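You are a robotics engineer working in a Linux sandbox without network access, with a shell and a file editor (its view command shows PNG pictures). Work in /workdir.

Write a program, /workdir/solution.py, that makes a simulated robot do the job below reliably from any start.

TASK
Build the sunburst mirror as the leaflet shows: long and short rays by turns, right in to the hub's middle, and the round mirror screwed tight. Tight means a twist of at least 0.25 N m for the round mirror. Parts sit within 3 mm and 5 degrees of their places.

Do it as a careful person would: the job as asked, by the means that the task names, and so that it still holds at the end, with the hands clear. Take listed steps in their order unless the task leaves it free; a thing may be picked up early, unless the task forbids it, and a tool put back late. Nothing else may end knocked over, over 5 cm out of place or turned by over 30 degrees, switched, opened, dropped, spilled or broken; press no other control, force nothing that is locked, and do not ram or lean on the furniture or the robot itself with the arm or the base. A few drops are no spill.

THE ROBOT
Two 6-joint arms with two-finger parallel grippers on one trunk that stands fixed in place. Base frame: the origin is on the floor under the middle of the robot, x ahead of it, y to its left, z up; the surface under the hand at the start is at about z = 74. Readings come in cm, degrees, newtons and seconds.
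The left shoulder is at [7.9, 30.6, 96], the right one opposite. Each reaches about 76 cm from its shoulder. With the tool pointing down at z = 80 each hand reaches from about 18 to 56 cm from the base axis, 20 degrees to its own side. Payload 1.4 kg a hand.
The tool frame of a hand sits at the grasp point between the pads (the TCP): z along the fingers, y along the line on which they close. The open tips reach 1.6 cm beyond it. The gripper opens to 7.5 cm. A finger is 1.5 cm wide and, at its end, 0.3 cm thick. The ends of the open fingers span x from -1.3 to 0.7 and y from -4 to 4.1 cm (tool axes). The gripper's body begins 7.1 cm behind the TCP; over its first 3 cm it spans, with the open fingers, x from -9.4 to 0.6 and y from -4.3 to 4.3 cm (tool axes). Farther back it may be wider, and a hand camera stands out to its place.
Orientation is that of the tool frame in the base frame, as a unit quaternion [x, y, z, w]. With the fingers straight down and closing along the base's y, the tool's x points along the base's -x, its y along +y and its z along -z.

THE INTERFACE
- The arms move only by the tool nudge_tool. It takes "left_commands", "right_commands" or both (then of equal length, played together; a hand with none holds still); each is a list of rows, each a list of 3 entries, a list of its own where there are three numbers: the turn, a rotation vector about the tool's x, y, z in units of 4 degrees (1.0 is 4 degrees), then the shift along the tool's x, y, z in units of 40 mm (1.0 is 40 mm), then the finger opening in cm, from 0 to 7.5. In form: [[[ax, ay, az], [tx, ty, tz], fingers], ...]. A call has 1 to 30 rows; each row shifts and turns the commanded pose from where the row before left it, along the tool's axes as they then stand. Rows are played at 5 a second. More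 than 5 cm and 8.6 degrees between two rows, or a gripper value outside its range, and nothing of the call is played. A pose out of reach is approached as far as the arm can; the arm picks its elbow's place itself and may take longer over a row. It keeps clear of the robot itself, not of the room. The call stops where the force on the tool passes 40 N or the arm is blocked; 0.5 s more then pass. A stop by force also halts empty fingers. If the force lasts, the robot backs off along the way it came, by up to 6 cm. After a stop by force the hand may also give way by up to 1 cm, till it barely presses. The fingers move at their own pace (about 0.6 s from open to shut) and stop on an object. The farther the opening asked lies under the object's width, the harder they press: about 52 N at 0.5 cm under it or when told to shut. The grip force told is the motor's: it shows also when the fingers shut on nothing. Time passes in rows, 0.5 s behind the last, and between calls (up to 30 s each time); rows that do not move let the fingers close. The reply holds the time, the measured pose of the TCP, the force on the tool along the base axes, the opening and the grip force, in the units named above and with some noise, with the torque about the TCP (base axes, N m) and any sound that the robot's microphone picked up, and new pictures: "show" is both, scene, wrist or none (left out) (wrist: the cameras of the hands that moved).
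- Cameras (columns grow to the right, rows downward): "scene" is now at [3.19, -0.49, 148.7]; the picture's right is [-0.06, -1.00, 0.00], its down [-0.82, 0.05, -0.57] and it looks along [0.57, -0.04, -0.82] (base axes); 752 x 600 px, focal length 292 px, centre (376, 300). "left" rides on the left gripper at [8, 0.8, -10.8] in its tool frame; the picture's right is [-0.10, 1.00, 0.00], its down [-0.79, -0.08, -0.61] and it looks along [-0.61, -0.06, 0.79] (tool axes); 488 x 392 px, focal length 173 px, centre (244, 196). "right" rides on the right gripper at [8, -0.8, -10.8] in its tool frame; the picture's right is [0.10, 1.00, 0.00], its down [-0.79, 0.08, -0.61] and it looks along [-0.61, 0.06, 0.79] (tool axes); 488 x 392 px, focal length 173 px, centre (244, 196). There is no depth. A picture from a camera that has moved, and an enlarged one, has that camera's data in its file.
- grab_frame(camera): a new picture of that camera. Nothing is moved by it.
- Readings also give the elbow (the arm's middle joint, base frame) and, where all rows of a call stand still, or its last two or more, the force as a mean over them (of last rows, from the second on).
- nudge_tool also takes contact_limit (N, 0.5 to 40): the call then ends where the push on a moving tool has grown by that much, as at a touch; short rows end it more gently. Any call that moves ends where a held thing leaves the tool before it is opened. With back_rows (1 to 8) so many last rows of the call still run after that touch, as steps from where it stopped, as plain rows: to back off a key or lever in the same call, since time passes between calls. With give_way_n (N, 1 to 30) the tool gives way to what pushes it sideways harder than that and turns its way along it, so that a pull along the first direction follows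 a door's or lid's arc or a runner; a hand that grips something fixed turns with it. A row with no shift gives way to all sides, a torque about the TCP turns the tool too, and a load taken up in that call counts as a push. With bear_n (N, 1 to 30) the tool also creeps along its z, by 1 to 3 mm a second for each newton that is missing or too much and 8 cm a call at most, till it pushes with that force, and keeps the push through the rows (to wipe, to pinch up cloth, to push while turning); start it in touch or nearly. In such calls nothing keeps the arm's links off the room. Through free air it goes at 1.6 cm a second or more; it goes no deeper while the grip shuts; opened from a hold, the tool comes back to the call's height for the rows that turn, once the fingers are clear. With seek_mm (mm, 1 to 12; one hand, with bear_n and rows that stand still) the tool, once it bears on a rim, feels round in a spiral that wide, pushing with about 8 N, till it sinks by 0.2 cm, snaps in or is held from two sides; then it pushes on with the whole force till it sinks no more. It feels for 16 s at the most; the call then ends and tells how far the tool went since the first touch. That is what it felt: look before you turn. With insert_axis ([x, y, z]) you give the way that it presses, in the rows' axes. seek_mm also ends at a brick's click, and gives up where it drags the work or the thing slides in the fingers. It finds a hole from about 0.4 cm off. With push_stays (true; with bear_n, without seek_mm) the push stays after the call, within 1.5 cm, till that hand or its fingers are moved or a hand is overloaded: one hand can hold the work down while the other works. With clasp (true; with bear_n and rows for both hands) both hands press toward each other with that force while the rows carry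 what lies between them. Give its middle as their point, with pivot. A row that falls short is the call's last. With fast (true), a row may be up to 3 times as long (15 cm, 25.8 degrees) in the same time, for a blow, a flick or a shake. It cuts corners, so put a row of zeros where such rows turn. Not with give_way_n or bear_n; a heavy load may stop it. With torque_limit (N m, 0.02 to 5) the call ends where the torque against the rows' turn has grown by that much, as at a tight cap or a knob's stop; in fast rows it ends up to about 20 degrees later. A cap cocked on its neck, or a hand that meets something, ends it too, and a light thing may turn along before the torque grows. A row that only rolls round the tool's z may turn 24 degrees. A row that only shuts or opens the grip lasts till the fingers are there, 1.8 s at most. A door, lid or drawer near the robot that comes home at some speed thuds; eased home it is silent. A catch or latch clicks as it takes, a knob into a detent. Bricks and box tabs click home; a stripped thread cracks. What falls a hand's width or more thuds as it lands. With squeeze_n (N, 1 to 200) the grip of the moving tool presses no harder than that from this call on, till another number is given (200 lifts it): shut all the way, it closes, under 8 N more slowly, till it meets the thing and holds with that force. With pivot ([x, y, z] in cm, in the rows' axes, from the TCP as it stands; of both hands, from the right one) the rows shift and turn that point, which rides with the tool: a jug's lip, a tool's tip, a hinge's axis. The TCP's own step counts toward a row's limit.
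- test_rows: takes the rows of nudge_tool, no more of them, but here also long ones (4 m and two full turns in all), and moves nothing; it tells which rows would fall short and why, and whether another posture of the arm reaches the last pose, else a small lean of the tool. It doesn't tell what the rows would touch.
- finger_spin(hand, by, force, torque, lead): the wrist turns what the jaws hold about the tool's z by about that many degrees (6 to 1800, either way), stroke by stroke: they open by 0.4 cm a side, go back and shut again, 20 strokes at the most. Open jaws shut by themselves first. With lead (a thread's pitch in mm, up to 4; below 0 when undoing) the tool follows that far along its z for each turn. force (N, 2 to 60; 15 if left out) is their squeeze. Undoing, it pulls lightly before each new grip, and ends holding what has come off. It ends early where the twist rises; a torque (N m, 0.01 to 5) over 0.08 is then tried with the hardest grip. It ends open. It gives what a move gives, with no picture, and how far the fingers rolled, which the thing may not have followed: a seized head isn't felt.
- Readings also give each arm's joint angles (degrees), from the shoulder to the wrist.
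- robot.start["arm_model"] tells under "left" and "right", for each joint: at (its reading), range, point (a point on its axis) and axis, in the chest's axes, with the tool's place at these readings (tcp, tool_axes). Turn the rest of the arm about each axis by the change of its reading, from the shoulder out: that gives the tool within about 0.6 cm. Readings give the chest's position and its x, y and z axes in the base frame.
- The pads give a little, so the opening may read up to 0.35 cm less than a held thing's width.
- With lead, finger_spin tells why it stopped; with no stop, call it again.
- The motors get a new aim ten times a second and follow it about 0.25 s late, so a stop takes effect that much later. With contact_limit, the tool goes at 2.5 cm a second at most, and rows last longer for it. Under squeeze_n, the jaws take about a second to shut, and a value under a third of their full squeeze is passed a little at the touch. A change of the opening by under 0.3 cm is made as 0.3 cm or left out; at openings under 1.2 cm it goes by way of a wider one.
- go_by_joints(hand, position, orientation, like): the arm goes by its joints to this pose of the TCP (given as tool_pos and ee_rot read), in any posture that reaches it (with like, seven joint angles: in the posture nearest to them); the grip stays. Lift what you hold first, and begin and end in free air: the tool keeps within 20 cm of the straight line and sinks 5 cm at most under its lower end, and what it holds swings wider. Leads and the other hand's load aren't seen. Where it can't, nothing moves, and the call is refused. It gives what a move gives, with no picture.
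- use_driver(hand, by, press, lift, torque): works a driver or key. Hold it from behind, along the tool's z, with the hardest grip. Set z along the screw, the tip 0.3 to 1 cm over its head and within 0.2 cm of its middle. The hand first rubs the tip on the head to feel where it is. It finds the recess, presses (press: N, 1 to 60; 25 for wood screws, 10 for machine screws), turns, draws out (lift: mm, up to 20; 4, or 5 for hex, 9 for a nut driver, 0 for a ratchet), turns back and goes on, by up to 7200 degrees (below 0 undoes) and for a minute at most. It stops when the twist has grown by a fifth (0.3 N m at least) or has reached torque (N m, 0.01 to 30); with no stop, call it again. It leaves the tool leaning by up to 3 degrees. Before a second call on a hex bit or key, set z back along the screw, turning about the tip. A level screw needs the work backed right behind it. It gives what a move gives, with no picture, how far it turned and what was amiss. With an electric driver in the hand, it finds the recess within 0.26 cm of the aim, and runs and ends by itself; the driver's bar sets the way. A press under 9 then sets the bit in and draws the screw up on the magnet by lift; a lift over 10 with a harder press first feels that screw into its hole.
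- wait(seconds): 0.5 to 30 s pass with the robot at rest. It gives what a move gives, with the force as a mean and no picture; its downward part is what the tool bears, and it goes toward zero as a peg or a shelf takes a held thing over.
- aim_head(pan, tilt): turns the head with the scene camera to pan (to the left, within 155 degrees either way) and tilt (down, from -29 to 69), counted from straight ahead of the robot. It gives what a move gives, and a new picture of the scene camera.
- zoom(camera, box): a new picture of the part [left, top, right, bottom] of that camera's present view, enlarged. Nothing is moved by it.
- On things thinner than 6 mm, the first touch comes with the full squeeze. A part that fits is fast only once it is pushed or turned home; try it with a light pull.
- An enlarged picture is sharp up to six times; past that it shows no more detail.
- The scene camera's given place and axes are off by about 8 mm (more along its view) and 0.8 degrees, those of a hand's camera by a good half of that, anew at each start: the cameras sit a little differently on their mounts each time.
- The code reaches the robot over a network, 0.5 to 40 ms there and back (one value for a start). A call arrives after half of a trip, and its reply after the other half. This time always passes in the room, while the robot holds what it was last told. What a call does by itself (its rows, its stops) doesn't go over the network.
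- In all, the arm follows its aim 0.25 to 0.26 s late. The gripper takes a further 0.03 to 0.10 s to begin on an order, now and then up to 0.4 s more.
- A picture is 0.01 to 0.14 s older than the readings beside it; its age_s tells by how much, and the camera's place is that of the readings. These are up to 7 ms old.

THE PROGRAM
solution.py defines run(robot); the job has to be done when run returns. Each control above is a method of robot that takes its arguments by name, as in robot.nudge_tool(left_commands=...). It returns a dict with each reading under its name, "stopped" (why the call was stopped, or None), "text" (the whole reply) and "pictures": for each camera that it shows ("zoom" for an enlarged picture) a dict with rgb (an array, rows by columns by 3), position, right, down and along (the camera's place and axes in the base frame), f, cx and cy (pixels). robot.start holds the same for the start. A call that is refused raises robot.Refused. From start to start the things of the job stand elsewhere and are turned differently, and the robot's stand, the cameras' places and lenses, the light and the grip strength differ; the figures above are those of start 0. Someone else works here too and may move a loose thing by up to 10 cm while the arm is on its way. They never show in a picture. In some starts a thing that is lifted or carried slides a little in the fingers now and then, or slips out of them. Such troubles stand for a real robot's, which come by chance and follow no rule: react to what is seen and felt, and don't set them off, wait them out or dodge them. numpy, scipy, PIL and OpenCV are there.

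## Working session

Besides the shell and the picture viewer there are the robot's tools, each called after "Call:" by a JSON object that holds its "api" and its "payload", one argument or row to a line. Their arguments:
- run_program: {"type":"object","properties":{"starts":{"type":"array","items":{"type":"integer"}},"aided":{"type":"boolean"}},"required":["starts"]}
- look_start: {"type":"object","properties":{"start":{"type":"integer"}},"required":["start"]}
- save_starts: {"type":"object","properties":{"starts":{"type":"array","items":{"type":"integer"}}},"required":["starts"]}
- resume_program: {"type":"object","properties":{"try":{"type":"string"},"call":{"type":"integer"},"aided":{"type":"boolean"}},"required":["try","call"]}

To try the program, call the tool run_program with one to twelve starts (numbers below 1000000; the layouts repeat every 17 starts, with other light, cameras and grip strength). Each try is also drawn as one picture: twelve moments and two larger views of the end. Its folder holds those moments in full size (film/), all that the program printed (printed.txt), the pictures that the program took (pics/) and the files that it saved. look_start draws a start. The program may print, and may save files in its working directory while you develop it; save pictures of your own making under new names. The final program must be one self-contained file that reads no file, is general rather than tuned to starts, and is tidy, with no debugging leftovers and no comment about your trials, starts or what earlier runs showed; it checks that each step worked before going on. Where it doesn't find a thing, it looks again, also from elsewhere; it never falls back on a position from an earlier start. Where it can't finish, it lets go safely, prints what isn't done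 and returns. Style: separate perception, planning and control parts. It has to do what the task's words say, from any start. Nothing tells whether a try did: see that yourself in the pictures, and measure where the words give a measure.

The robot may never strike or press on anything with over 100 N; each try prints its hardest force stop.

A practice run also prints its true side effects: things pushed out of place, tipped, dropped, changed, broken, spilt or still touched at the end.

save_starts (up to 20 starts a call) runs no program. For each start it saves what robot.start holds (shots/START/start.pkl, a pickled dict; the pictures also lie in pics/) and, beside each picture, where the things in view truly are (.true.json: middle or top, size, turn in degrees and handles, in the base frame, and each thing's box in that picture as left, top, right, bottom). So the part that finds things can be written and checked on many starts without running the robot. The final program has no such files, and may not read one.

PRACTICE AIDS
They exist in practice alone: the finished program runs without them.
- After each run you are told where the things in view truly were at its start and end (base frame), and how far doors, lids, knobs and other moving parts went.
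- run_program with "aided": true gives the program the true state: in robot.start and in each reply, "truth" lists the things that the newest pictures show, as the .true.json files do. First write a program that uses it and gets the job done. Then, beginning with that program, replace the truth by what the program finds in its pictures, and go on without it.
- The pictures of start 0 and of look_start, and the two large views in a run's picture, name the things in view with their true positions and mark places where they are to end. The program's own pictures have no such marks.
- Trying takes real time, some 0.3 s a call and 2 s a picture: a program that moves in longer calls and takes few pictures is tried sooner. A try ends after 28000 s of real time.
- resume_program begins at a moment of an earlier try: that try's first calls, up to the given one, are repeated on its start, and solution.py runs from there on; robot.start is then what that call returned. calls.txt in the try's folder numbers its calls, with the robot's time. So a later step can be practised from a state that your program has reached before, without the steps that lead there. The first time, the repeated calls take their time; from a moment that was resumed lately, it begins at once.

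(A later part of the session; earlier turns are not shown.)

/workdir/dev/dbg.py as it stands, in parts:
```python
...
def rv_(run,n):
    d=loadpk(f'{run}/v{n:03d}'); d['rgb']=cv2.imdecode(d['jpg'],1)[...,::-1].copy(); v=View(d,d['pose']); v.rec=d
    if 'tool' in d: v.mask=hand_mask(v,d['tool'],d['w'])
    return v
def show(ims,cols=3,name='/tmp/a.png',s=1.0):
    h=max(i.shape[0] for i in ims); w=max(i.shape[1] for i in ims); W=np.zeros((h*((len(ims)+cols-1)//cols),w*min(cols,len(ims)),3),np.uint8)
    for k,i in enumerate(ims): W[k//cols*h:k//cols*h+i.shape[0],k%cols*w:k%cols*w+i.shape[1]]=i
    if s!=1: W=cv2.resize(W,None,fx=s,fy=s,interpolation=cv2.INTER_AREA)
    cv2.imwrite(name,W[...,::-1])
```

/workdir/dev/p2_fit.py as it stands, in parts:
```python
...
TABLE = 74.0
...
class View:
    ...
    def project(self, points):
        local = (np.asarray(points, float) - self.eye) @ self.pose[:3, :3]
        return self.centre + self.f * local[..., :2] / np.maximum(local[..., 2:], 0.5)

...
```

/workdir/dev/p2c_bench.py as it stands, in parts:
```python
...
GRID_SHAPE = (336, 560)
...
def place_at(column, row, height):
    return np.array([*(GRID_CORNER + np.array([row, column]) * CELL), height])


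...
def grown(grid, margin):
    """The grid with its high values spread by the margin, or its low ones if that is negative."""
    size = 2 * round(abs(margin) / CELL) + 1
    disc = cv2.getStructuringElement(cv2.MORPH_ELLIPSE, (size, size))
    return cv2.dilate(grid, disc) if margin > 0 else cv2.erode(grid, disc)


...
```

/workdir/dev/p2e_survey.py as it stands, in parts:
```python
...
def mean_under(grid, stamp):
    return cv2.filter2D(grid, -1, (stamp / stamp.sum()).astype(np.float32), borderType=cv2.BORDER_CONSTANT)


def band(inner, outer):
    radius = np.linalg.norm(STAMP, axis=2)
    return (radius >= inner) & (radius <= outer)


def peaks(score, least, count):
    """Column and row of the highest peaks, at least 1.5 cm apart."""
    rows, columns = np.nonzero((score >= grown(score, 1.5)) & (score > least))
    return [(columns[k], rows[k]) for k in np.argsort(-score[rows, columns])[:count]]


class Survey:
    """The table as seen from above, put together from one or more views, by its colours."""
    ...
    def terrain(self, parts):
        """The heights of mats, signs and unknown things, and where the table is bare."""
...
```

```bash
cd /workdir/dev; cat p6_screw.py e9lib.py e9.py e11.py e12.py e13.py x_dbg.py build.sh env.py t29.py dbg.py v.py
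```

```text
class ScrewWork:
    """Runs the mirror down its thread and tightens it while the other hand holds a ray."""

    def __init__(self, hands):
        self.hands, self.bench, self.planner = hands, hands.bench, hands.planner

    def sight(self, arm):
        """Finds mirror and hub; gives how far the hub has turned and how high the mirror stands on it."""
        hub, mirror = self.bench.hub, self.bench.stacked[-1]
        view = arm.look(carry(mirror.pose, ring(11.0, 0.0, 12)))
        disc = locate_disc(view, mirror)
        guess = shift(*place_of(disc.pose)[:2], TABLE) @ turn(z=yaw_of(hub.pose))
        covers = [shadow_of(MIRROR, disc.pose), shadow_of(PLATE, guess @ shift(z=PLATE_SEAT))]
        seat = locate_turned_hub(view, guess, self.bench.filled, lambda p, e: covers[0](p, e) | covers[1](p, e))
        off = twist(inverse(seat.pose) @ disc.pose)
        turned = wrap(yaw_of(seat.pose) - yaw_of(hub.pose))
        note("   see", off[:5], disc.support, "hub", twist(seat.pose), seat.support, turned)  #dbg
        if disc.support < 0.6 or seat.support < 0.6 or norm(off[:2]) > 0.4:
            raise Lost("the mirror isn't on the stud")
        mirror.pose, hub.pose = shift(*place_of(disc.pose)), on_table(seat.pose)
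        self.bench.stacked[0].pose = hub.pose @ shift(z=PLATE_SEAT)
        return turned, off[2]

    def wind(self, arm, hold, start, end, press=0.0):
        """Turns the hand about the mirror's axis."""
        centre = self.bench.stacked[-1].pose
        arm.follow([arm.solve(centre @ turn(z=start + share * (end - start)) @ hold)
                    for share in eased(math.ceil(abs(end - start) / 7.5) + 2)], press)

    def clasp(self, arm, hold, yaw):
        middle = inverse(hold)
        arm.settle(self.bench.stacked[-1].pose @ turn(z=yaw), middle, [0.09, 0.09, 0.15, 1.5, 1.5, 3.0], 5)
        arm.grip(0.0, squeeze_n=30.0)
        if arm.width < 5.2:
            raise Lost("the fingers missed the mirror")

    def run_down(self, arm):
        hold, first, last = self.planner.stroke(arm.side, place_of(self.bench.stacked[-1].pose))
        for _ in range(40):
            turned, height = self.sight(arm)
            if abs(turned) > 8.0 and height < 2.3:
                return
            self.clasp(arm, hold, first)
            self.wind(arm, hold, first, last, 6.0)
            note("  stroke", self.hands.link.reply[arm.side + "_wrist_torque"], self.hands.link.reply[arm.side + "_force"], twist(inverse(self.bench.stacked[-1].pose @ turn(z=last) @ hold) @ arm.pose))  #dbg
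            arm.grip(7.4)
            self.wind(arm, hold, last, first)
def calibrate(H,arm,n=8):
    cal=H.calibration; views=[]
    for pitch,tilt,roll,far in((175,0,-100,19),(180,15,-55,22),(155,0,-10,19),(180,0,0,17),(180,-15,55,22),(175,0,100,19),(160,-12,75,20),(160,12,-75,20))[:n]:
        local=place_of(cal.mount(arm.side))+far*np.array([-.15,0,.99])
        for p in range(pitch,120,-6):
            pose=posture(arm.side,place_of(cal.hub()),local,p,tilt,roll)
            if arm.reaches(pose,2): break
        else: continue
        H.travel(arm,pose)
        v=arm.look(box=[122,10,366,206]); f=find_hub(v,cal.hub(),4.0 if not views else 1.5); views.append(v)
        if f is None: note('no hub'); continue
        note('cal',arm.side,p,twist(inverse(cal.hub())@same_slots(f.pose,cal.hub())),f.support,f.count)
        cal.add(arm.side,arm.joints,v,f); cal.solve()
    tips=find_fingertips(views,views[0].pose@inverse(cal.mount(arm.side)),arm.width)
    if tips is not None: cal.tips[arm.side]=(tips,arm.width); cal.solve()
    note('offsets',cal.offsets(arm.side),cal.values[cal.BASES[arm.side]],cal.values[cal.MOUNTS[arm.side]],'hub',twist(cal.hub()),'rms',cal.misfits(cal.values).std())
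    H.bench.hub.pose=cal.hub()
def truth_of(name,near=None):
    T=[t for t in TRUTH if name in t['name']]
    if near is not None: T.sort(key=lambda t:flat_distance(t['centre'],near))
    return T[0] if T else None
def tray(t):
    L=RAY_LENGTH[t['name'].split()[0]]; return shift(*t['centre'])@turn(z=t['yaw'])@turn(y=-3.5*(t['centre'][2]!=76))@shift(-L/2)
def report():
    h=truth_of('hub')
    if h:
        R=[(flat_distance(t['centre'],h['centre'])-RAY_LENGTH[t['name'].split()[0]]/2-BOSS_RADIUS,t['centre'][2],t['tilt'],bearing(np.subtract(t['centre'],h['centre']))) for t in TRUTH if 'ray' in t['name'] and flat_distance(t['centre'],h['centre'])<12]
        note('TRUE hub',h['centre'],h['yaw'],'gaps',' '.join(f'{b:.0f}:{a:.2f}'+(f'/{z}/{t}' if (z,t%90)!=(75.2,0) else '') for a,z,t,b in R))
def move_hub(H,arm,goal):
    hub=H.bench.hub.pose; stud=np.array([.1,0,FINGER_END-1.0]); top=carry(hub,[0,0,STUD_TOP]); best=None
    for roll in range(-110,111,10):
        for pitch in range(180,130,-5):
            a=posture(arm.side,top,stud,pitch,0,roll); b=shift(*goal[:2]-place_of(hub)[:2])@a
            room=min(joint_room(arm.solve(x)) for x in(a,b,shift(z=5)@a,shift(z=5)@b))
            if room>1:
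                c=(180-pitch)*(1+abs(sind(roll)))-min(room,15)*.3
                if best is None or c<best[0]: best=(c,a,b,pitch,roll)
                break
    _,a,b=best[:3]; arm.opening=3.0; H.travel(arm,shift(z=3.5)@a)
    f=locate_hub(arm.look(outline_points(H.bench.hub,1)),hub,{}); d=place_of(f.pose)-place_of(hub); a=shift(*d)@a; b=shift(z=d[2])@b
    arm.glide(a,1.0); arm.settle(a@shift(*stud),shift(*stud)); arm.grip(0.0); note('stud width',arm.width,place_of(arm.pose)-place_of(a)); held=inverse(a)@f.pose
    arm.glide(b,1.5,stud); note('end',place_of(arm.pose)-place_of(b)); arm.grip(3.0); hub=on_table(arm.pose@held); arm.glide(shift(z=4)@arm.pose)
    f=find_hub(arm.look(outline_points(Part('hub',hub),2)),hub,2.0); note('hub after',twist(inverse(hub)@f.pose),f.support); H.bench.hub.pose=on_table(f.pose); H.calibration.begin_spell(H.bench.hub.pose)
def first(robot):
    H=Hands(robot); cal=H.calibration; link=H.link; b=H.bench
    for h,a in H.arms.items(): a.swing(H.rest(h))
    r=link.call('aim_head',pan=0,tilt=58); cal.told['scene']=camera_pose(r['pictures']['scene']); things=r['truth']
    t=[t for t in things if 'hub' in t['name']][0]; b.hub=Part('hub',shift(*t['centre'][:2],74)@turn(z=t['yaw']))
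    b.loose=[Part(t['name'].split()[0],tray(t)) for t in things if 'ray' in t['name']]+[Part('plate',shift(*t['centre'][:2],74.8)) for t in things if 'plate' in t['name']]+[Part('mirror',shift(39.6,36.1,74.8))]
    note([t['name'] for t in things if 'ray' not in t['name']])
    v=View(link.picture('scene',link.box_round('scene',cal.camera('scene'),outline_points(b.hub,4))),cal.camera('scene')); f=find_hub(v,b.hub.pose,2.5); cal.begin_spell(same_slots(f.pose,b.hub.pose)); cal.add('scene',None,v,f)
    arm=H.take_arm('left'); calibrate(H,arm)
    move_hub(H,arm,np.array([40,-4.5])); calibrate(H,arm,4); calibrate(H,H.take_arm('right'))
    checkpoint('hub',H); return H
def rep2():
    note('TRUE',[(t['name'][:9],t['centre'],t['yaw'],t['tilt']) for t in TRUTH if 'ray' not in t['name'] and 'leaf' not in t['name']]); report()
def scene(H,r=17):
    cal=H.calibration; p=H.link.picture('scene',H.link.box_round('scene',cal.camera('scene'),carry(H.bench.hub.pose,ring(r,1,12)))); keep_view(None,View(p,cal.camera('scene')),p); rep2()
def brief(r): return [l for l in r['text'].split('\n') if not l.startswith(('left_','right_','chest','head'))]
def run(robot):
    H=restore(robot) or first(robot); W=RayWork(H)
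    try:
        for kind in RAYS:
            while (n:=H.planner.next_ray(kind)):
                ray,g,slot=n; note('SLOT',slot,kind); arm=W.pick(ray,g); W.insert(arm,slot); W.check(arm,slot); report()
            checkpoint(kind,H)
        H.park(arm); H.link.picture('scene'); report()
    finally: keep('log',LOG)
def rep2():
    note('TRUE',[(t['name'],t['centre'],t['yaw'],t['tilt']) for t in TRUTH if 'ray' not in t['name'] and 'leaf' not in t['name']]); report()
def scene(H,r=17):
    cal=H.calibration; p=H.link.picture('scene',H.link.box_round('scene',cal.camera('scene'),carry(H.bench.hub.pose,ring(r,1,12)))); keep_view(None,View(p,cal.camera('scene')),p); rep2()
def run(robot):
    H=restore(robot); W=RayWork(H); D=DiscWork(H); b=H.bench
    b.bare[int((24-8)/.25):int((55-8)/.25),int((-24+70)/.25):int((15+70)/.25)]=1; b.bare[int((22-8)/.25):int((60-8)/.25),int((-68+70)/.25):int((-54+70)/.25)]=1; b.bare[int((38-8)/.25):int((54-8)/.25),int((-52+70)/.25):int((-37+70)/.25)]=1
    b.ground[int((37-8)/.25):int((55-8)/.25),int((-53+70)/.25):int((-36+70)/.25)]=74.8
    taken=np.zeros(GRID_SHAPE,np.uint8); paint(taken,place_of(b.hub.pose),17.5,1)
    try:
        arm=H.take_arm('right'); del b.filled[13]; b.loose.append(Part('short',b.hub.pose@slot_pose(13)@shift(.6,0,.25)@turn(x=45)))
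        ray,g,slot=H.planner.next_ray('short'); arm=W.pick(ray,g); W.lay_down(arm,taken)
        for sway in (14,-21,-28):
            ray=b.loose[-1]; g=Grasp('right',0,ray_hold('short',False,0,.2),0,2.6,sway); arm=W.pick(ray,g); note('SWAY',sway,arm.width,[(t['centre'],t['yaw'],t['tilt']) for t in TRUTH if 'short' in t['name']][-1:]); W.lay_down(arm,taken)
        ray,g,slot=H.planner.next_ray('short'); arm=W.pick(ray,g); W.insert(arm,slot); W.check(arm,slot); report(); checkpoint('rays',H)
        plate=[p for p in b.loose if p.kind=='plate'][0]; hold=plate_hold(1,0)
        arm=D.pick(plate,'right',hold,3.2,.6); seat,goal=D.thread(arm,hold); rep2()
        arm.glide(goal(PLATE_SEAT+.05),.3); seat=D.sight(arm,seat,H.load.pose,True); note('down',twist(inverse(seat)@arm.pose@H.load.pose)); arm.grip(2.6); H.load=None
        b.stacked.append(Part('plate',b.hub.pose@shift(z=PLATE_SEAT))); H.back_off(arm,3); H.face(arm,place_of(b.hub.pose),arm.joints[5]); arm.look(outline_points(b.hub,2)); H.park(arm); scene(H); checkpoint('plate',H)
        m=[p for p in b.loose if p.kind=='mirror'][0]; arm=D.pick(m,'left',MIRROR_HOLD,7.4,4.5); checkpoint('mirror',H); seat,goal=D.thread(arm,MIRROR_HOLD); scene(H); checkpoint('on',H)
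    finally: keep('log',LOG)
def run(robot):
    H=restore(robot); b=H.bench; arm=H.arms['left']; S=ScrewWork(H)
    S.sight(arm)
    hold,first,last=H.planner.stroke('left',place_of(b.stacked[-1].pose)); y=first
    S.clasp(arm,hold,y); arm.grip(0.,squeeze_n=200)
    c=b.stacked[-1].pose
    def P(y): return c@turn(z=y)@hold
    for f in (8,16): arm.follow([arm.solve(P(y))],f); r=H.link.reply; note('press',f,r['left_force'],r['left_wrist_torque'],twist(inverse(P(y))@arm.pose))
    for k in range(24):
        arm.follow([arm.solve(P(y-2)),arm.solve(P(y-4))],16 if k<14 else 28); y-=4; r=H.link.reply; H.link.picture('scene',[330,280,460,380]) if k%2 else 0
        note(' turn',r['left_force'],r['left_wrist_torque'][2],twist(inverse(P(y))@arm.pose),yaw_of(arm.pose),[t['yaw'] for t in TRUTH if 'hub' in t['name'] or 'round' in t['name']],brief(r)[2:])
    arm.follow([arm.joints]); arm.grip(7.4); S.sight(arm); scene(H)
def run(robot):
    H=Hands(robot); cal=H.calibration; link=H.link
    for h,a in H.arms.items(): a.swing(H.rest(h))
    r=link.call('aim_head',pan=0,tilt=58); cal.told['scene']=camera_pose(r['pictures']['scene']); TRUTH[:]=r['truth']; keep('truth',r['truth']); keep('told',cal.told)
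    p=r['pictures']['scene']; keep_view(None,View(p,cal.camera('scene')),p)
    for y0,y1 in ((22,62),(-22,22),(-62,-22)):
        p=link.picture('scene',link.box_round('scene',cal.camera('scene'),np.array([[x,y,75] for x in (16,78) for y in (y0,y1)])))
        keep_view(None,View(p,cal.camera('scene')),p)
    link.call('aim_head',pan=150,tilt=-20)
import pickle, base64, zlib
np.set_printoptions(precision=2,suppress=True,linewidth=220)
LOG=[]; TRUTH=[]; NOTES=[]; VIEWS=[]; CTX={}
def note(*a):
    l=CTX.get('link'); NOTES.append((f"[{l.calls} {l.reply['time_s']:.0f}s v{len(VIEWS)-1}] " if l else '')+' '.join(f'{x:.2f}' if isinstance(x,float) else str(x) for x in a))
    open('notes.txt','a').write(NOTES[-1]+'\n')
def keep(name,obj): pickle.dump(obj,open(name+'.pkl','wb'))
def keep_view(arm,view,picture):
    d=dict(f=view.f,cx=picture['cx'],cy=picture['cy'],pose=view.pose,truth=list(TRUTH),jpg=cv2.imencode('.png',view.rgb[...,::-1])[1])
    if arm is not None: d.update(side=arm.side,q=arm.joints,tool=arm.pose,w=arm.width)
    view.rec=d; keep(f'v{len(VIEWS):03d}',d); VIEWS.append(1)
def checkpoint(name,obj):
    l=CTX['link']; r,p=l.robot,l.reply; l.robot=l.reply=None; keep('cp_'+name,obj); l.robot,l.reply=r,p; note('checkpoint',name)
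import sys, types
__name__='sol'; sys.modules['sol']=types.ModuleType('sol'); sys.modules['sol'].__getattr__=lambda n,g=globals(): g[n] if n in g else (_ for _ in ()).throw(AttributeError(n))
CP=None
def restore(robot):
    if CP is None: return None
    obj,n=pickle.loads(zlib.decompress(base64.b64decode(CP))),0
    link=obj[0] if isinstance(obj,tuple) else obj.link; link.robot=robot; link.reply=robot.start; CTX['link']=link; return obj
#!/bin/bash
# [CP=run/cp_name] build.sh tail.py  -> dev solution
cd /workdir/dev; cat p1_base.py x_dbg.py $(ls p[2-9]*.py | grep -v "${SKIP:-zzzz}") "$@" > ../solution.py
[ -n "$CP" ] && python -c "
import zlib,base64;print('CP=%r'%base64.b64encode(zlib.compress(open('/workdir/runs/$CP.pkl','rb').read())).decode())" >> ../solution.py
python -m py_compile ../solution.py
import glob
CTX={}; LOG=[]; TRUTH=[]
def note(*a):
    if CTX.get('verbose'): print(*a)
for f in sorted(glob.glob('/workdir/dev/p[123]*.py'))+['/workdir/dev/dbg.py']: exec(open(f).read())
exec(open('/workdir/dev/env.py').read())
import sys,time
ims=[]
for run in sys.argv[1:]:
    V=[rv_(run,k) for k in range(4)]; t0=time.time(); CTX['cand']=[]
    S=Survey(V); g,_=S.terrain([]); h=S.find_hub(None); parts=[Part('hub',h.pose)] if h else []
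    parts+=[p for p in (S.find_disc(k,g) for k in ('plate','mirror')) if p]; g,_=S.terrain(parts)
    for k in RAYS: parts+=S.find_rays(k,7,g,parts)
    g,bare=S.terrain(parts)
    T=[t for t in loadpk(run+'/truth') if 'board' not in t['name'] and 'leaf' not in t['name']]
    err=[]
    for t in T:
        k=[k for k in MODELS if k in t['name']][0]; c=[(carry(p.pose,[RAY_LENGTH[k]/2,0,0] if k in RAYS else [0,0,t['size'][2]/2]),p) for p in parts if p.kind==k]
        m=min(c,key=lambda o:norm(o[0]-t['centre']),default=None)
        err.append(np.r_[m[0]-t['centre'],wrap(yaw_of(m[1].pose)-t['yaw'])*(k in RAYS)] if m else np.full(4,99.))
    err=np.array(err); med=np.median(err,0); bad=[(t['name'],t['centre'],e.round(1)) for t,e in zip(T,err-med) if np.abs(e[:2]).max()>.9 or abs(e[2])>.5 or abs(e[3])>4]
    print(run,len(parts),len(T),f'{time.time()-t0:.1f}s',med,bad)
    for k in RAYS:
        c=sorted([(round(s+.5*float(sc),2)) for kk,sp,sc,s in CTX['cand'] if kk==k])[::-1]; print('   ',k,c[4:9],end='')
    print()
    im=S.dbg[3].astype(np.uint8).copy(); im[bare==0]=im[bare==0]*.6; im[...,0][g>TABLE+1]=255; im[...,2][g==np.float32(MAT_TOP)]=160
    for p in parts:
        for u in cell_of(carry(p.pose,p.model.hull)): cv2.circle(im,tuple(np.round(u).astype(int).tolist()),1,(0,255,0),-1)
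    ims.append(im[::-1,::-1])
show(ims,3)
import pickle, glob
np.set_printoptions(precision=2,suppress=True,linewidth=200)
def picpose(p):
    T=np.eye(4); T[:3,:3]=Rotation.from_matrix(np.array([p['right'],p['down'],p['along']]).T).as_matrix(); T[:3,3]=p['position']; return T
def loadpk(n): return pickle.load(open(sorted(glob.glob('/workdir/runs/'+n+'.pkl'))[0],'rb'))
def loadv(n):
    p=loadpk(n); v=View(p,picpose(p)); v.pic=p; return v
def overlay(view,items,name=None,s=2,hidden=None):
    im=cv2.resize(view.rgb,None,fx=s,fy=s,interpolation=cv2.INTER_CUBIC); C=[(0,255,0),(255,0,255),(0,120,255),(255,0,0)]
    for k,(m,T) in enumerate(items):
        P=carry(T,m.edges(carry(inverse(T),view.eye))[:,:3])
        if hidden is not None: P=P[~hidden(P,view.eye)]
        for u in view.project(P):
            if abs(u).max()<3000: cv2.circle(im,tuple(np.round((u*s-.5)*16).astype(int).tolist()),16,C[k%4],-1,cv2.LINE_AA,4)
    if name: cv2.imwrite(name,im[...,::-1])
    return im
def rv_(run,n):
    d=loadpk(f'{run}/v{n:03d}'); d['rgb']=cv2.imdecode(d['jpg'],1)[...,::-1].copy(); v=View(d,d['pose']); v.rec=d
    if 'tool' in d: v.mask=hand_mask(v,d['tool'],d['w'])
    return v
def show(ims,cols=3,name='/tmp/a.png',s=1.0):
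    h=max(i.shape[0] for i in ims); w=max(i.shape[1] for i in ims); W=np.zeros((h*((len(ims)+cols-1)//cols),w*min(cols,len(ims)),3),np.uint8)
    for k,i in enumerate(ims): W[k//cols*h:k//cols*h+i.shape[0],k%cols*w:k%cols*w+i.shape[1]]=i
    if s!=1: W=cv2.resize(W,None,fx=s,fy=s,interpolation=cv2.INTER_AREA)
    cv2.imwrite(name,W[...,::-1])
import sys
exec(open('/workdir/dev/env.py').read())
show([rv_(sys.argv[1],int(n)).rgb for n in sys.argv[3:]],3 if len(sys.argv)<10 else 4,s=float(sys.argv[2]))
```

```bash
cd /workdir/dev; python t29.py $(cd ../runs; ls -d 030_*) 2>&1 | cut -c1-400
```

```text
030_start34 17 16 5.8s [ 0.15 -1.2  -0.25 -0.11] [('slotted hub', [42.0, -12.9, 75.6], array([-0.4,  0.2,  1.2,  0.1])), ('short ray', [23.0, -28.4, 75.0], array([-0.6,  0.5,  1. , -0.1])), ('long ray', [36.8, 25.4, 76.0], array([-3.5,  1.8,  0.2,  1.1])), ('long ray', [45.3, 23.5, 76.0], array([-3.5,  0.6, -0.1,  0.4])), ('long ray', [49.5, 22.5, 76.0], array([0.9, 0.3, 0. , 1.1])), ('long ray', 
    long [1.09, 1.09, 1.08, 1.08, 1.03]    short [1.38, 1.38, 1.37, 0.74, 0.63]
030_start35 16 16 5.7s [ 0.96 -0.53 -0.28  0.  ] [('long ray', [39.9, 32.7, 76.0], array([ -0.2,  -1. ,   0. , 179. ])), ('long ray', [44.2, 32.4, 76.0], array([ -0.2,  -1. ,   0. , 178.7])), ('long ray', [48.5, 32.1, 76.0], array([ -0.2,  -1. ,   0. , 178. ]))]
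    long [1.16, 1.13, 1.12, 1.1, 1.07]    short [1.36, 1.32, 1.29, 0.83, 0.72]
030_start36 16 16 5.9s [ 0.02 -0.75 -0.22  0.23] [('slotted hub', [32.3, -6.3, 75.6], array([ 0.1,  0.1, -0.6, -0.2])), ('long ray', [21.3, 29.0, 75.8], array([   8.6,   -4. ,    0.2, -178.2])), ('long ray', [25.9, 25.1, 76.0], array([ 4. , -0.1,  0. ,  1.8])), ('long ray', [54.0, 26.5, 74.9], array([  -1.3,   -2.8,    0.6, -179.6])), ('short ray', [59.8, -28.7, 75.0], array([ -2.4,  -0.9,   0.5, 
    long [1.09, 1.09, 1.07, 1.06, 1.05]    short [1.27, 1.25, 0.96, 0.86, 0.83]
030_start37 17 16 5.7s [ 0.59 -1.31 -0.28 -0.83] [('long ray', [28.2, 37.5, 76.0], array([ 4.6, -0. , -0.3, -0.1])), ('short ray', [30.3, 3.9, 75.0], array([-0.3, -0. ,  1. ,  1.6])), ('short ray', [48.4, -6.3, 75.0], array([-0.5,  0.1,  0.6,  2.9])), ('long ray', [49.9, 38.3, 76.0], array([  0.2,  -1. ,   0.2, 180.7])), ('long ray', [54.3, 38.5, 76.0], array([ -0. ,  -0.9,   0.3, 179.2]))]
    long [1.27, 1.23, 1.21, 1.08, 1.08]    short [1.32, 1.32, 1.3, 0.85, 0.83]
030_start38 16 16 5.7s [ 1.84  0.33 -0.3   0.  ] [('slotted hub', [41.5, 10.7, 75.6], array([-0.3, -0.1,  0.7, -0. ])), ('long ray', [22.3, 35.4, 76.0], array([ -0.2,  -0.1,   0.1, 178.6])), ('long ray', [26.6, 35.4, 76.0], array([ -4.5,  -0.1,   0.1, 178.6])), ('long ray', [58.1, 40.6, 74.9], array([-0.4,  0.2,  1.3, -2.8])), ('short ray', [58.1, -22.4, 75.0], array([-0.2,  0.1,  0.7,  0.5]))]
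    long [1.12, 1.07, 1.05, 1.05, 1.03]    short [1.32, 1.29, 1.27, 0.94, 0.84]
030_start39 17 16 6.0s [-0.16  0.06 -0.2  -0.29] [('long ray', [31.9, 28.8, 76.0], array([ -0. ,  -0. ,   0. , 178.2])), ('short ray', [26.8, -17.1, 75.0], array([-0.2,  0.1,  0.6,  0.4])), ('long ray', [36.2, 28.6, 76.0], array([  0.,   0.,   0., 178.])), ('long ray', [40.6, 28.4, 76.0], array([  0. ,  -0. ,  -0. , 177.7])), ('long ray', [44.9, 28.2, 76.0], array([   0.1,   -1.5,   -0.1, -179.5])
    long [1.1, 1.08, 1.08, 1.07, 1.06]    short [1.31, 1.28, 1.22, 0.82, 0.71]
030_start40 16 16 6.1s [-1.07 -0.61 -0.37  0.67] [('slotted hub', [47.0, 5.2, 75.6], array([-0.1, -0.1, -0.7, -0.7])), ('long ray', [27.3, 35.4, 76.0], array([ 3.8, -0.7, -0.1,  0.5])), ('long ray', [36.0, 35.4, 76.0], array([-0.6, -1.1, -0.1,  0.4])), ('long ray', [40.3, 35.4, 76.0], array([-0.7, -1.1, -0.1,  0.7])), ('long ray', [44.7, 35.4, 76.0], array([ 3.4, -0.3, -0. ,  5.6])), ('long ray', 
    long [1.27, 1.21, 1.12, 1.07, 1.07]    short [1.29, 1.25, 1.2, 0.7, 0.69]
030_start41 17 16 6.3s [ 2.16 -0.23 -0.28  2.07] [('slotted hub', [46.7, -1.4, 75.6], array([-0.8,  0.5,  1.2, -2.1])), ('long ray', [28.8, 21.1, 76.0], array([  4.1,   0.3,   0. , 177. ])), ('long ray', [32.9, 22.3, 76.0], array([ -0. ,  -0.9,   0. , 177. ])), ('short ray', [31.7, -27.1, 76.0], array([-0.1,  0.2,  0. , -4.2])), ('long ray', [37.1, 23.6, 76.0], array([  0. ,  -0.9,  -0. , 177.1]))
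    long [1.13, 1.12, 1.12, 1.11, 1.1]    short [1.36, 1.35, 1.3, 0.94, 0.81]
030_start42 17 16 6.3s [ 0.57  0.28 -0.26 -0.39] [('long ray', [30.0, 28.4, 75.8], array([ 12. ,  -3.3,  -0.1, -25.7])), ('long ray', [36.6, 25.4, 76.0], array([ 5.4, -0.3, -0.3, -1.7])), ('short ray', [37.3, -15.9, 75.0], array([-0.7,  0.4,  1. , -0.9])), ('long ray', [41.0, 25.4, 76.0], array([ 1. , -0.3, -0.3, -1.7])), ('long ray', [45.3, 25.4, 76.0], array([  0.7,  -0.8,   0.1, 179.1])), ('lon
    long [1.21, 1.19, 1.18, 1.17, 1.17]    short [1.32, 1.28, 1.23, 1.01, 0.92]
```

```bash
cd /workdir/dev; python - <<'E'
exec(open('env.py').read())
ims=[]
for r in ('030_start35','030_start38'):
    ims+= [rv_(r,k).rgb for k in (1,2,3)]
    print([ (rv_(r,k).f, rv_(r,k).rgb.shape) for k in range(4)])
show(ims,3,name='/tmp/b.png',s=0.85)
E
```

```text
[(385.3, (600, 752, 3)), (930.3, (600, 752, 3)), (930.7, (600, 752, 3)), (931.1, (600, 752, 3))]
[(343.8, (600, 752, 3)), (930.0, (600, 752, 3)), (930.0, (600, 752, 3)), (930.6, (600, 752, 3))]
```

View /tmp/b.png

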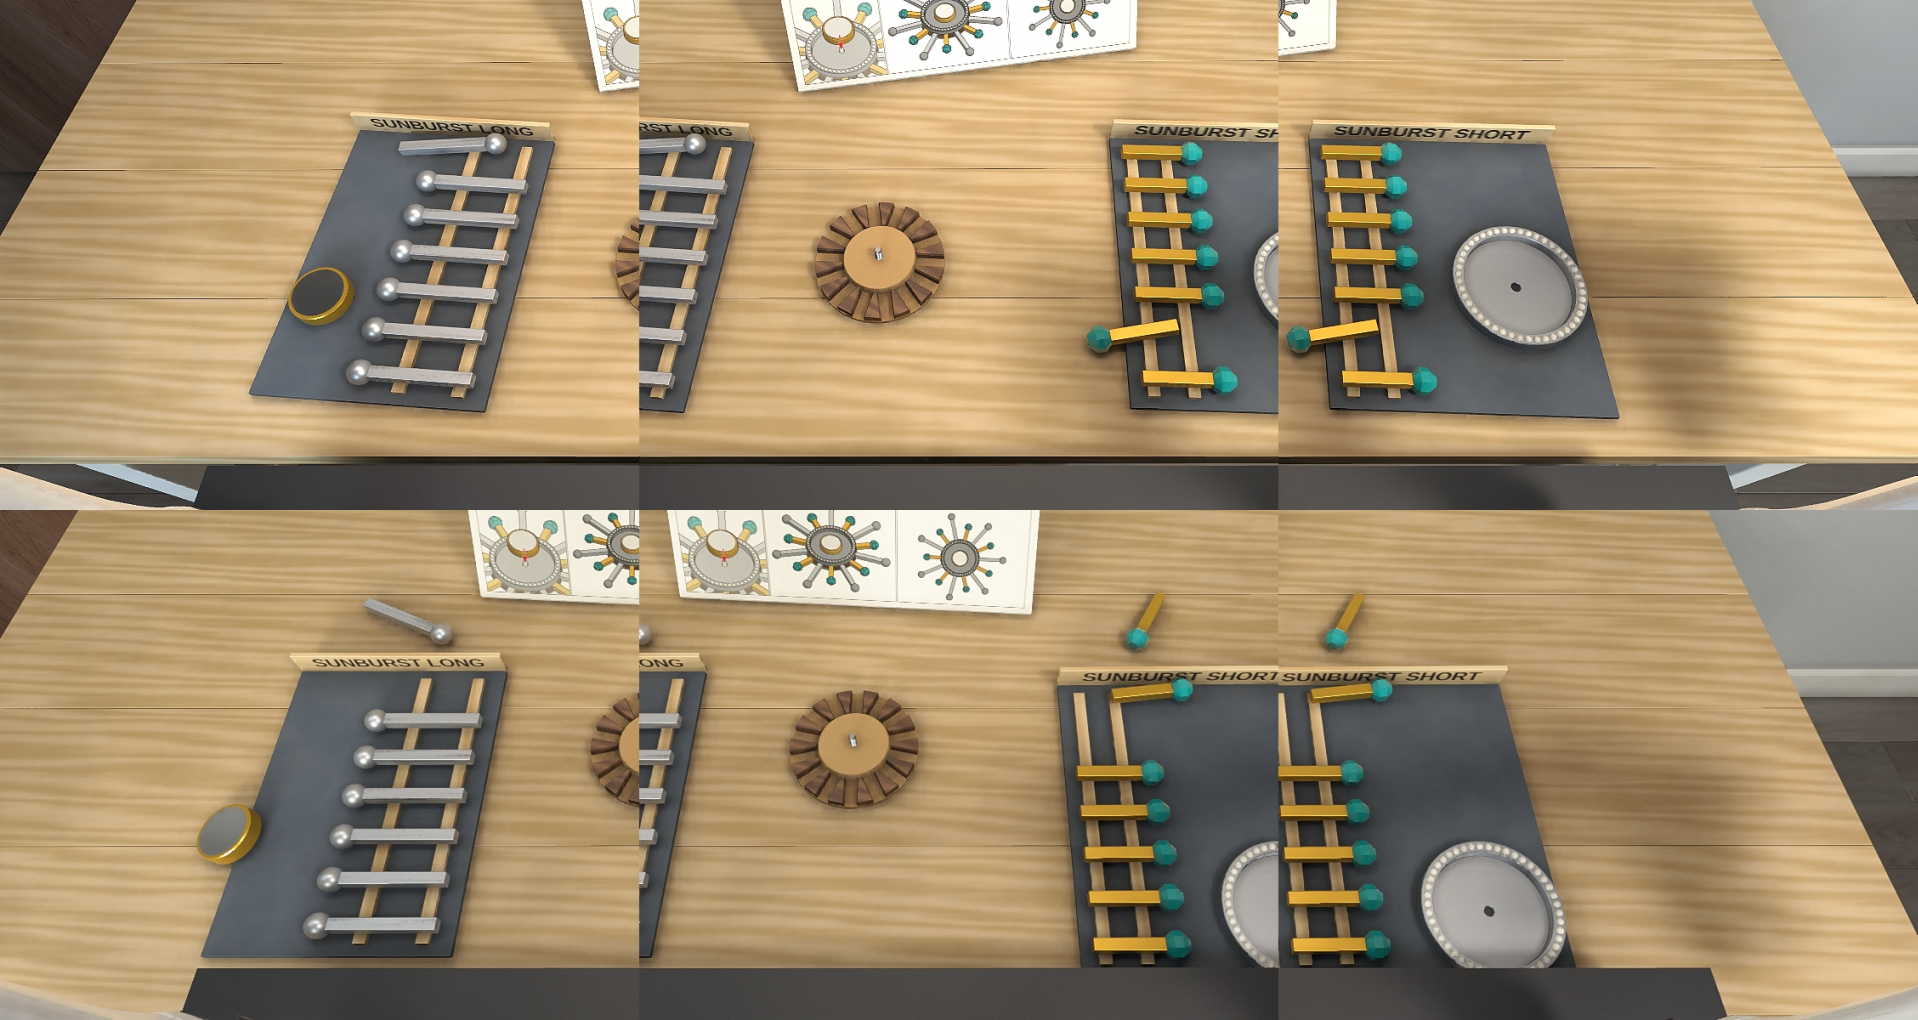

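```bash
cd /workdir/dev; cat > t30.py <<'E'
exec(open('env.py').read())
import sys
ims=[]
for r in sys.argv[1:]:
    S=Survey([rv_(r,k) for k in range(4)])
    c=S.dbg[3].astype(np.uint8)
    m=np.dstack([S.gold,S.silver,np.maximum(S.teal,0.4*S.slate)])
    ims+= [c[::-1,::-1][40:],(m*255).astype(np.uint8)[::-1,::-1][40:]]
show(ims,4,name='/tmp/b.png',s=0.85)
E
python t30.py $(cd ../runs; ls -d 030_* | head -8)
```

```text
(no output)
```

View /tmp/b.png

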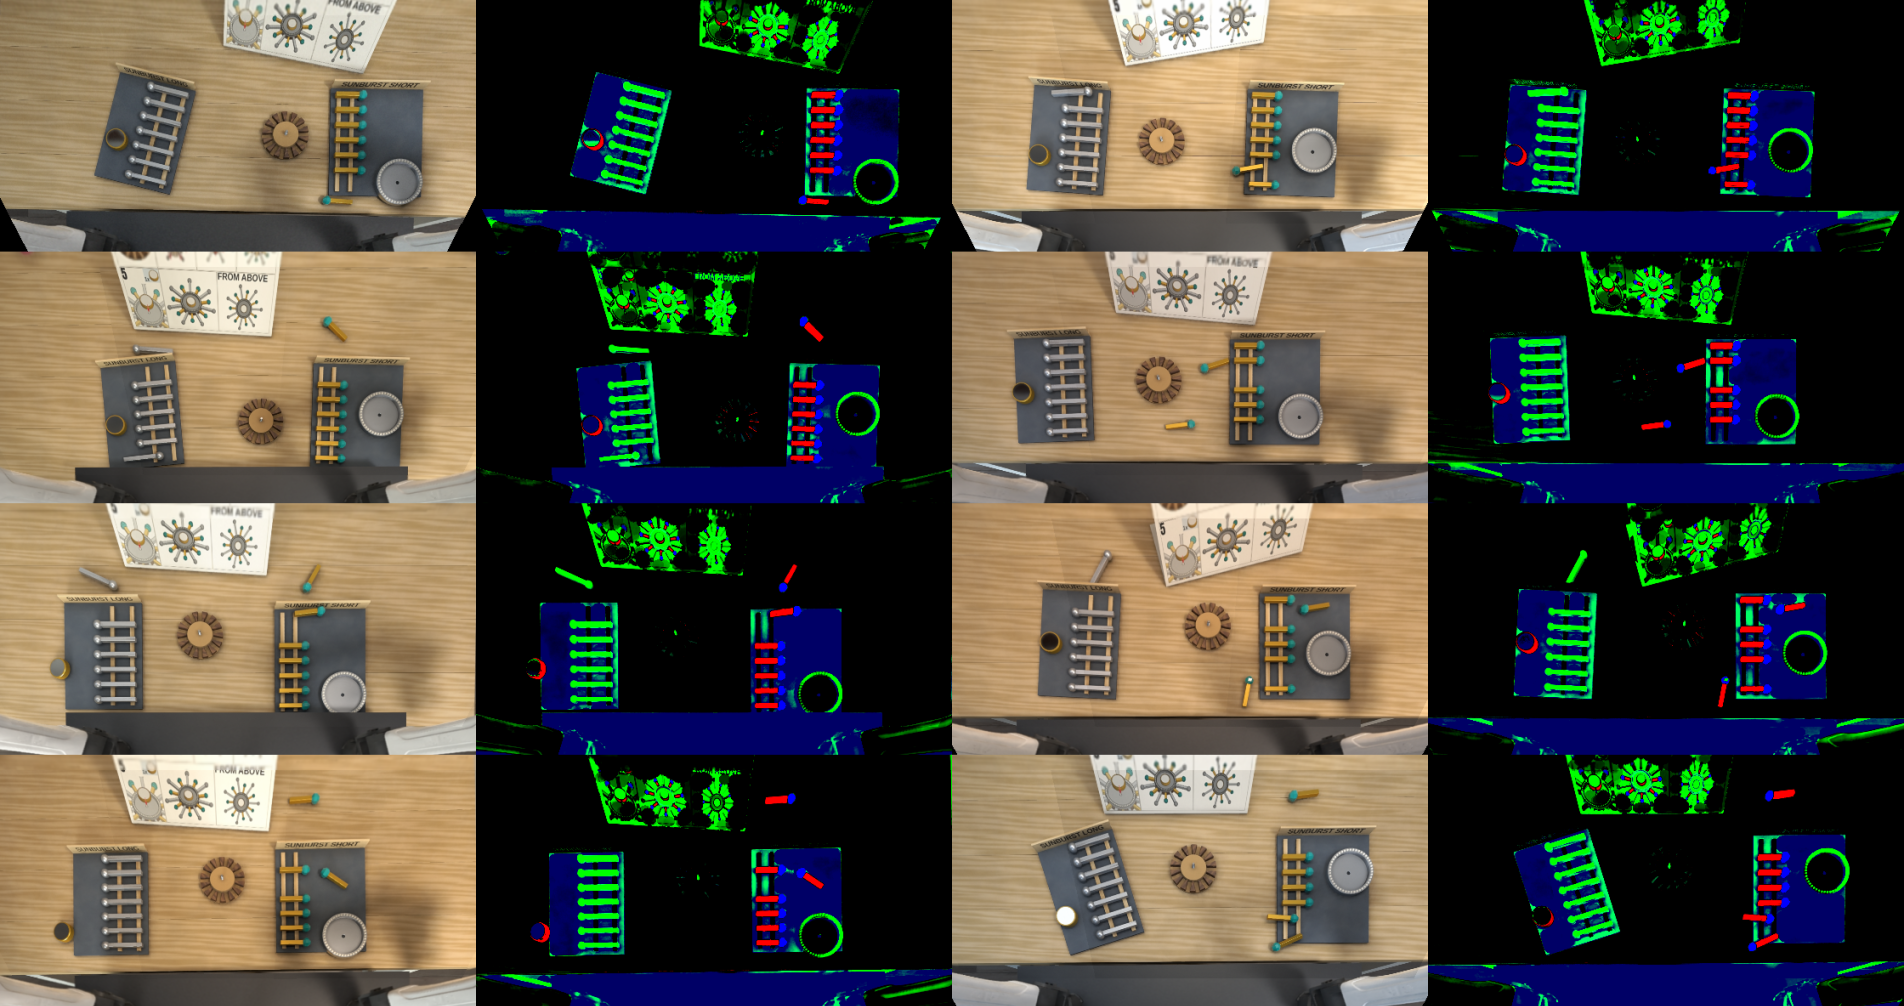

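```bash
cd /workdir/dev; cat > t31.py <<'E'
exec(open('env.py').read())
import sys
ims=[]
for r in sys.argv[1:]:
    S=Survey([rv_(r,k) for k in range(4)]); red,blue,light,c=S.dbg
    T=np.dstack([red,blue,light]); m=np.zeros(GRID_SHAPE,bool); m[60:200,100:460]=1
    sl=m&(grown(S.slate,-1.0)>.9); g,_=S.terrain([]); on=(g>TABLE+.1)&(g<TABLE+1)
    si=on&(grown(S.silver,-.25)>.95)&(np.indices(GRID_SHAPE)[1]>300)
    print(r,'slate',np.percentile(T[sl&on],[2,50,98],axis=0).T.ravel(),'silver',np.percentile(T[si],[10,50,90],axis=0).T.ravel())
    ims.append(np.clip(np.dstack([128+red*300,128+light*120,128+(blue-.3)*300]),0,255).astype(np.uint8)[::-1,::-1][90:300,40:330])
show(ims,3,name='/tmp/b.png',s=2)
E
python t31.py $(cd ../runs; ls -d 030_*)
```

```text
030_start34 slate [-0.26 -0.23 -0.2   0.34  0.38  0.41 -0.84 -0.55 -0.47] silver [-0.2  -0.17 -0.15  0.28  0.3   0.33 -0.39  0.12  0.21]
030_start35 slate [-0.24 -0.21 -0.18  0.32  0.35  0.39 -0.88 -0.55 -0.45] silver [-0.2  -0.15 -0.14  0.29  0.3   0.35 -0.32  0.07  0.13]
030_start36 slate [-0.24 -0.22 -0.19  0.34  0.37  0.39 -0.82 -0.59 -0.46] silver [-0.2  -0.15 -0.14  0.29  0.3   0.33 -0.39  0.11  0.21]
030_start37 slate [-0.25 -0.22 -0.2   0.34  0.37  0.41 -0.89 -0.55 -0.45] silver [-0.21 -0.18 -0.16  0.31  0.33  0.37 -0.38  0.11  0.23]
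030_start38 slate [-0.23 -0.22 -0.2   0.34  0.37  0.38 -0.8  -0.61 -0.5 ] silver [-0.18 -0.17 -0.15  0.28  0.31  0.33 -0.17  0.16  0.23]
030_start39 slate [-0.24 -0.22 -0.2   0.35  0.37  0.4  -0.85 -0.53 -0.45] silver [-0.21 -0.17 -0.15  0.3   0.32  0.37 -0.5   0.15  0.26]
030_start40 slate [-0.24 -0.22 -0.19  0.33  0.36  0.4  -0.92 -0.58 -0.45] silver [-0.21 -0.16 -0.15  0.3   0.31  0.35 -0.17  0.05  0.15]
030_start41 slate [-0.25 -0.22 -0.2   0.34  0.36  0.39 -1.02 -0.59 -0.45] silver [-0.22 -0.16 -0.15  0.28  0.29  0.36 -0.54  0.12  0.29]
030_start42 slate [-0.25 -0.22 -0.2   0.35  0.37  0.4  -0.81 -0.58 -0.46] silver [-0.2  -0.17 -0.15  0.28  0.3   0.33 -0.33  0.11  0.22]
```

View /tmp/b.png

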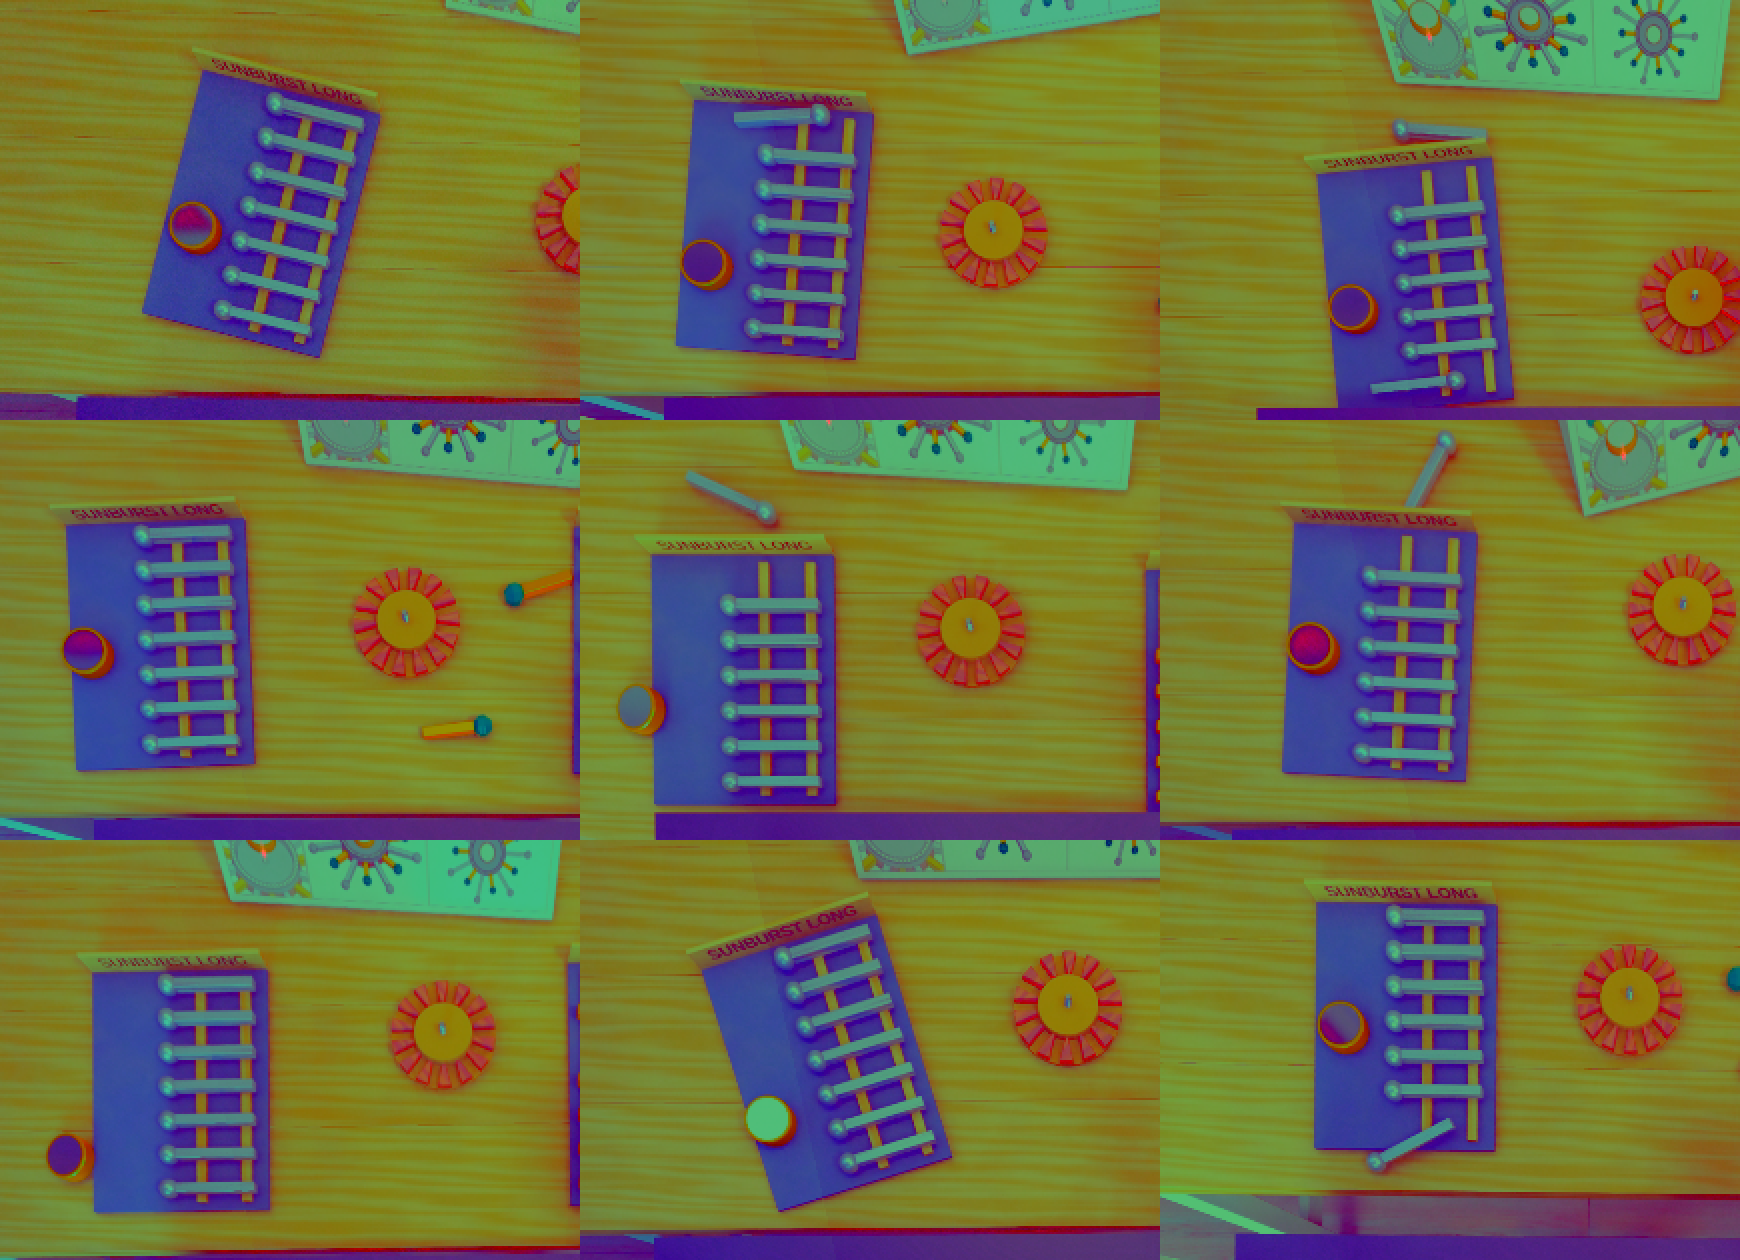

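```bash
cd /workdir/dev; python - <<'E'
exec(open('env.py').read())
ims=[]
for r in range(34,43):
    V=[rv_(f'030_start{r}',k) for k in range(4)]; S=Survey(V); g,_=S.terrain([])
    sc=(mean_under(S.gold,band(2.2,3.2))-mean_under(S.gold,band(0,1.8)|band(3.8,4.5)))*(g<78)*(np.indices(GRID_SHAPE)[1]>300)
    c=peaks(sc,.02,3); print([round(float(sc[b,a]),2) for a,b in c]); u=V[1].project(place_at(*c[0],75.4)).astype(int)
    ims.append(cv2.resize(V[1].rgb[u[1]-60:u[1]+60,u[0]-70:u[0]+70],None,fx=2.6,fy=2.6,interpolation=cv2.INTER_CUBIC))
show(ims,5,name='/tmp/b.png')
E
```

```text
[0.44, 0.15]
[0.45, 0.15]
[0.41, 0.13, 0.03]
[0.44, 0.23, 0.18]
[0.39, 0.17]
[0.47, 0.15]
[0.43, 0.17]
[0.23, 0.1]
[0.43, 0.15]
```

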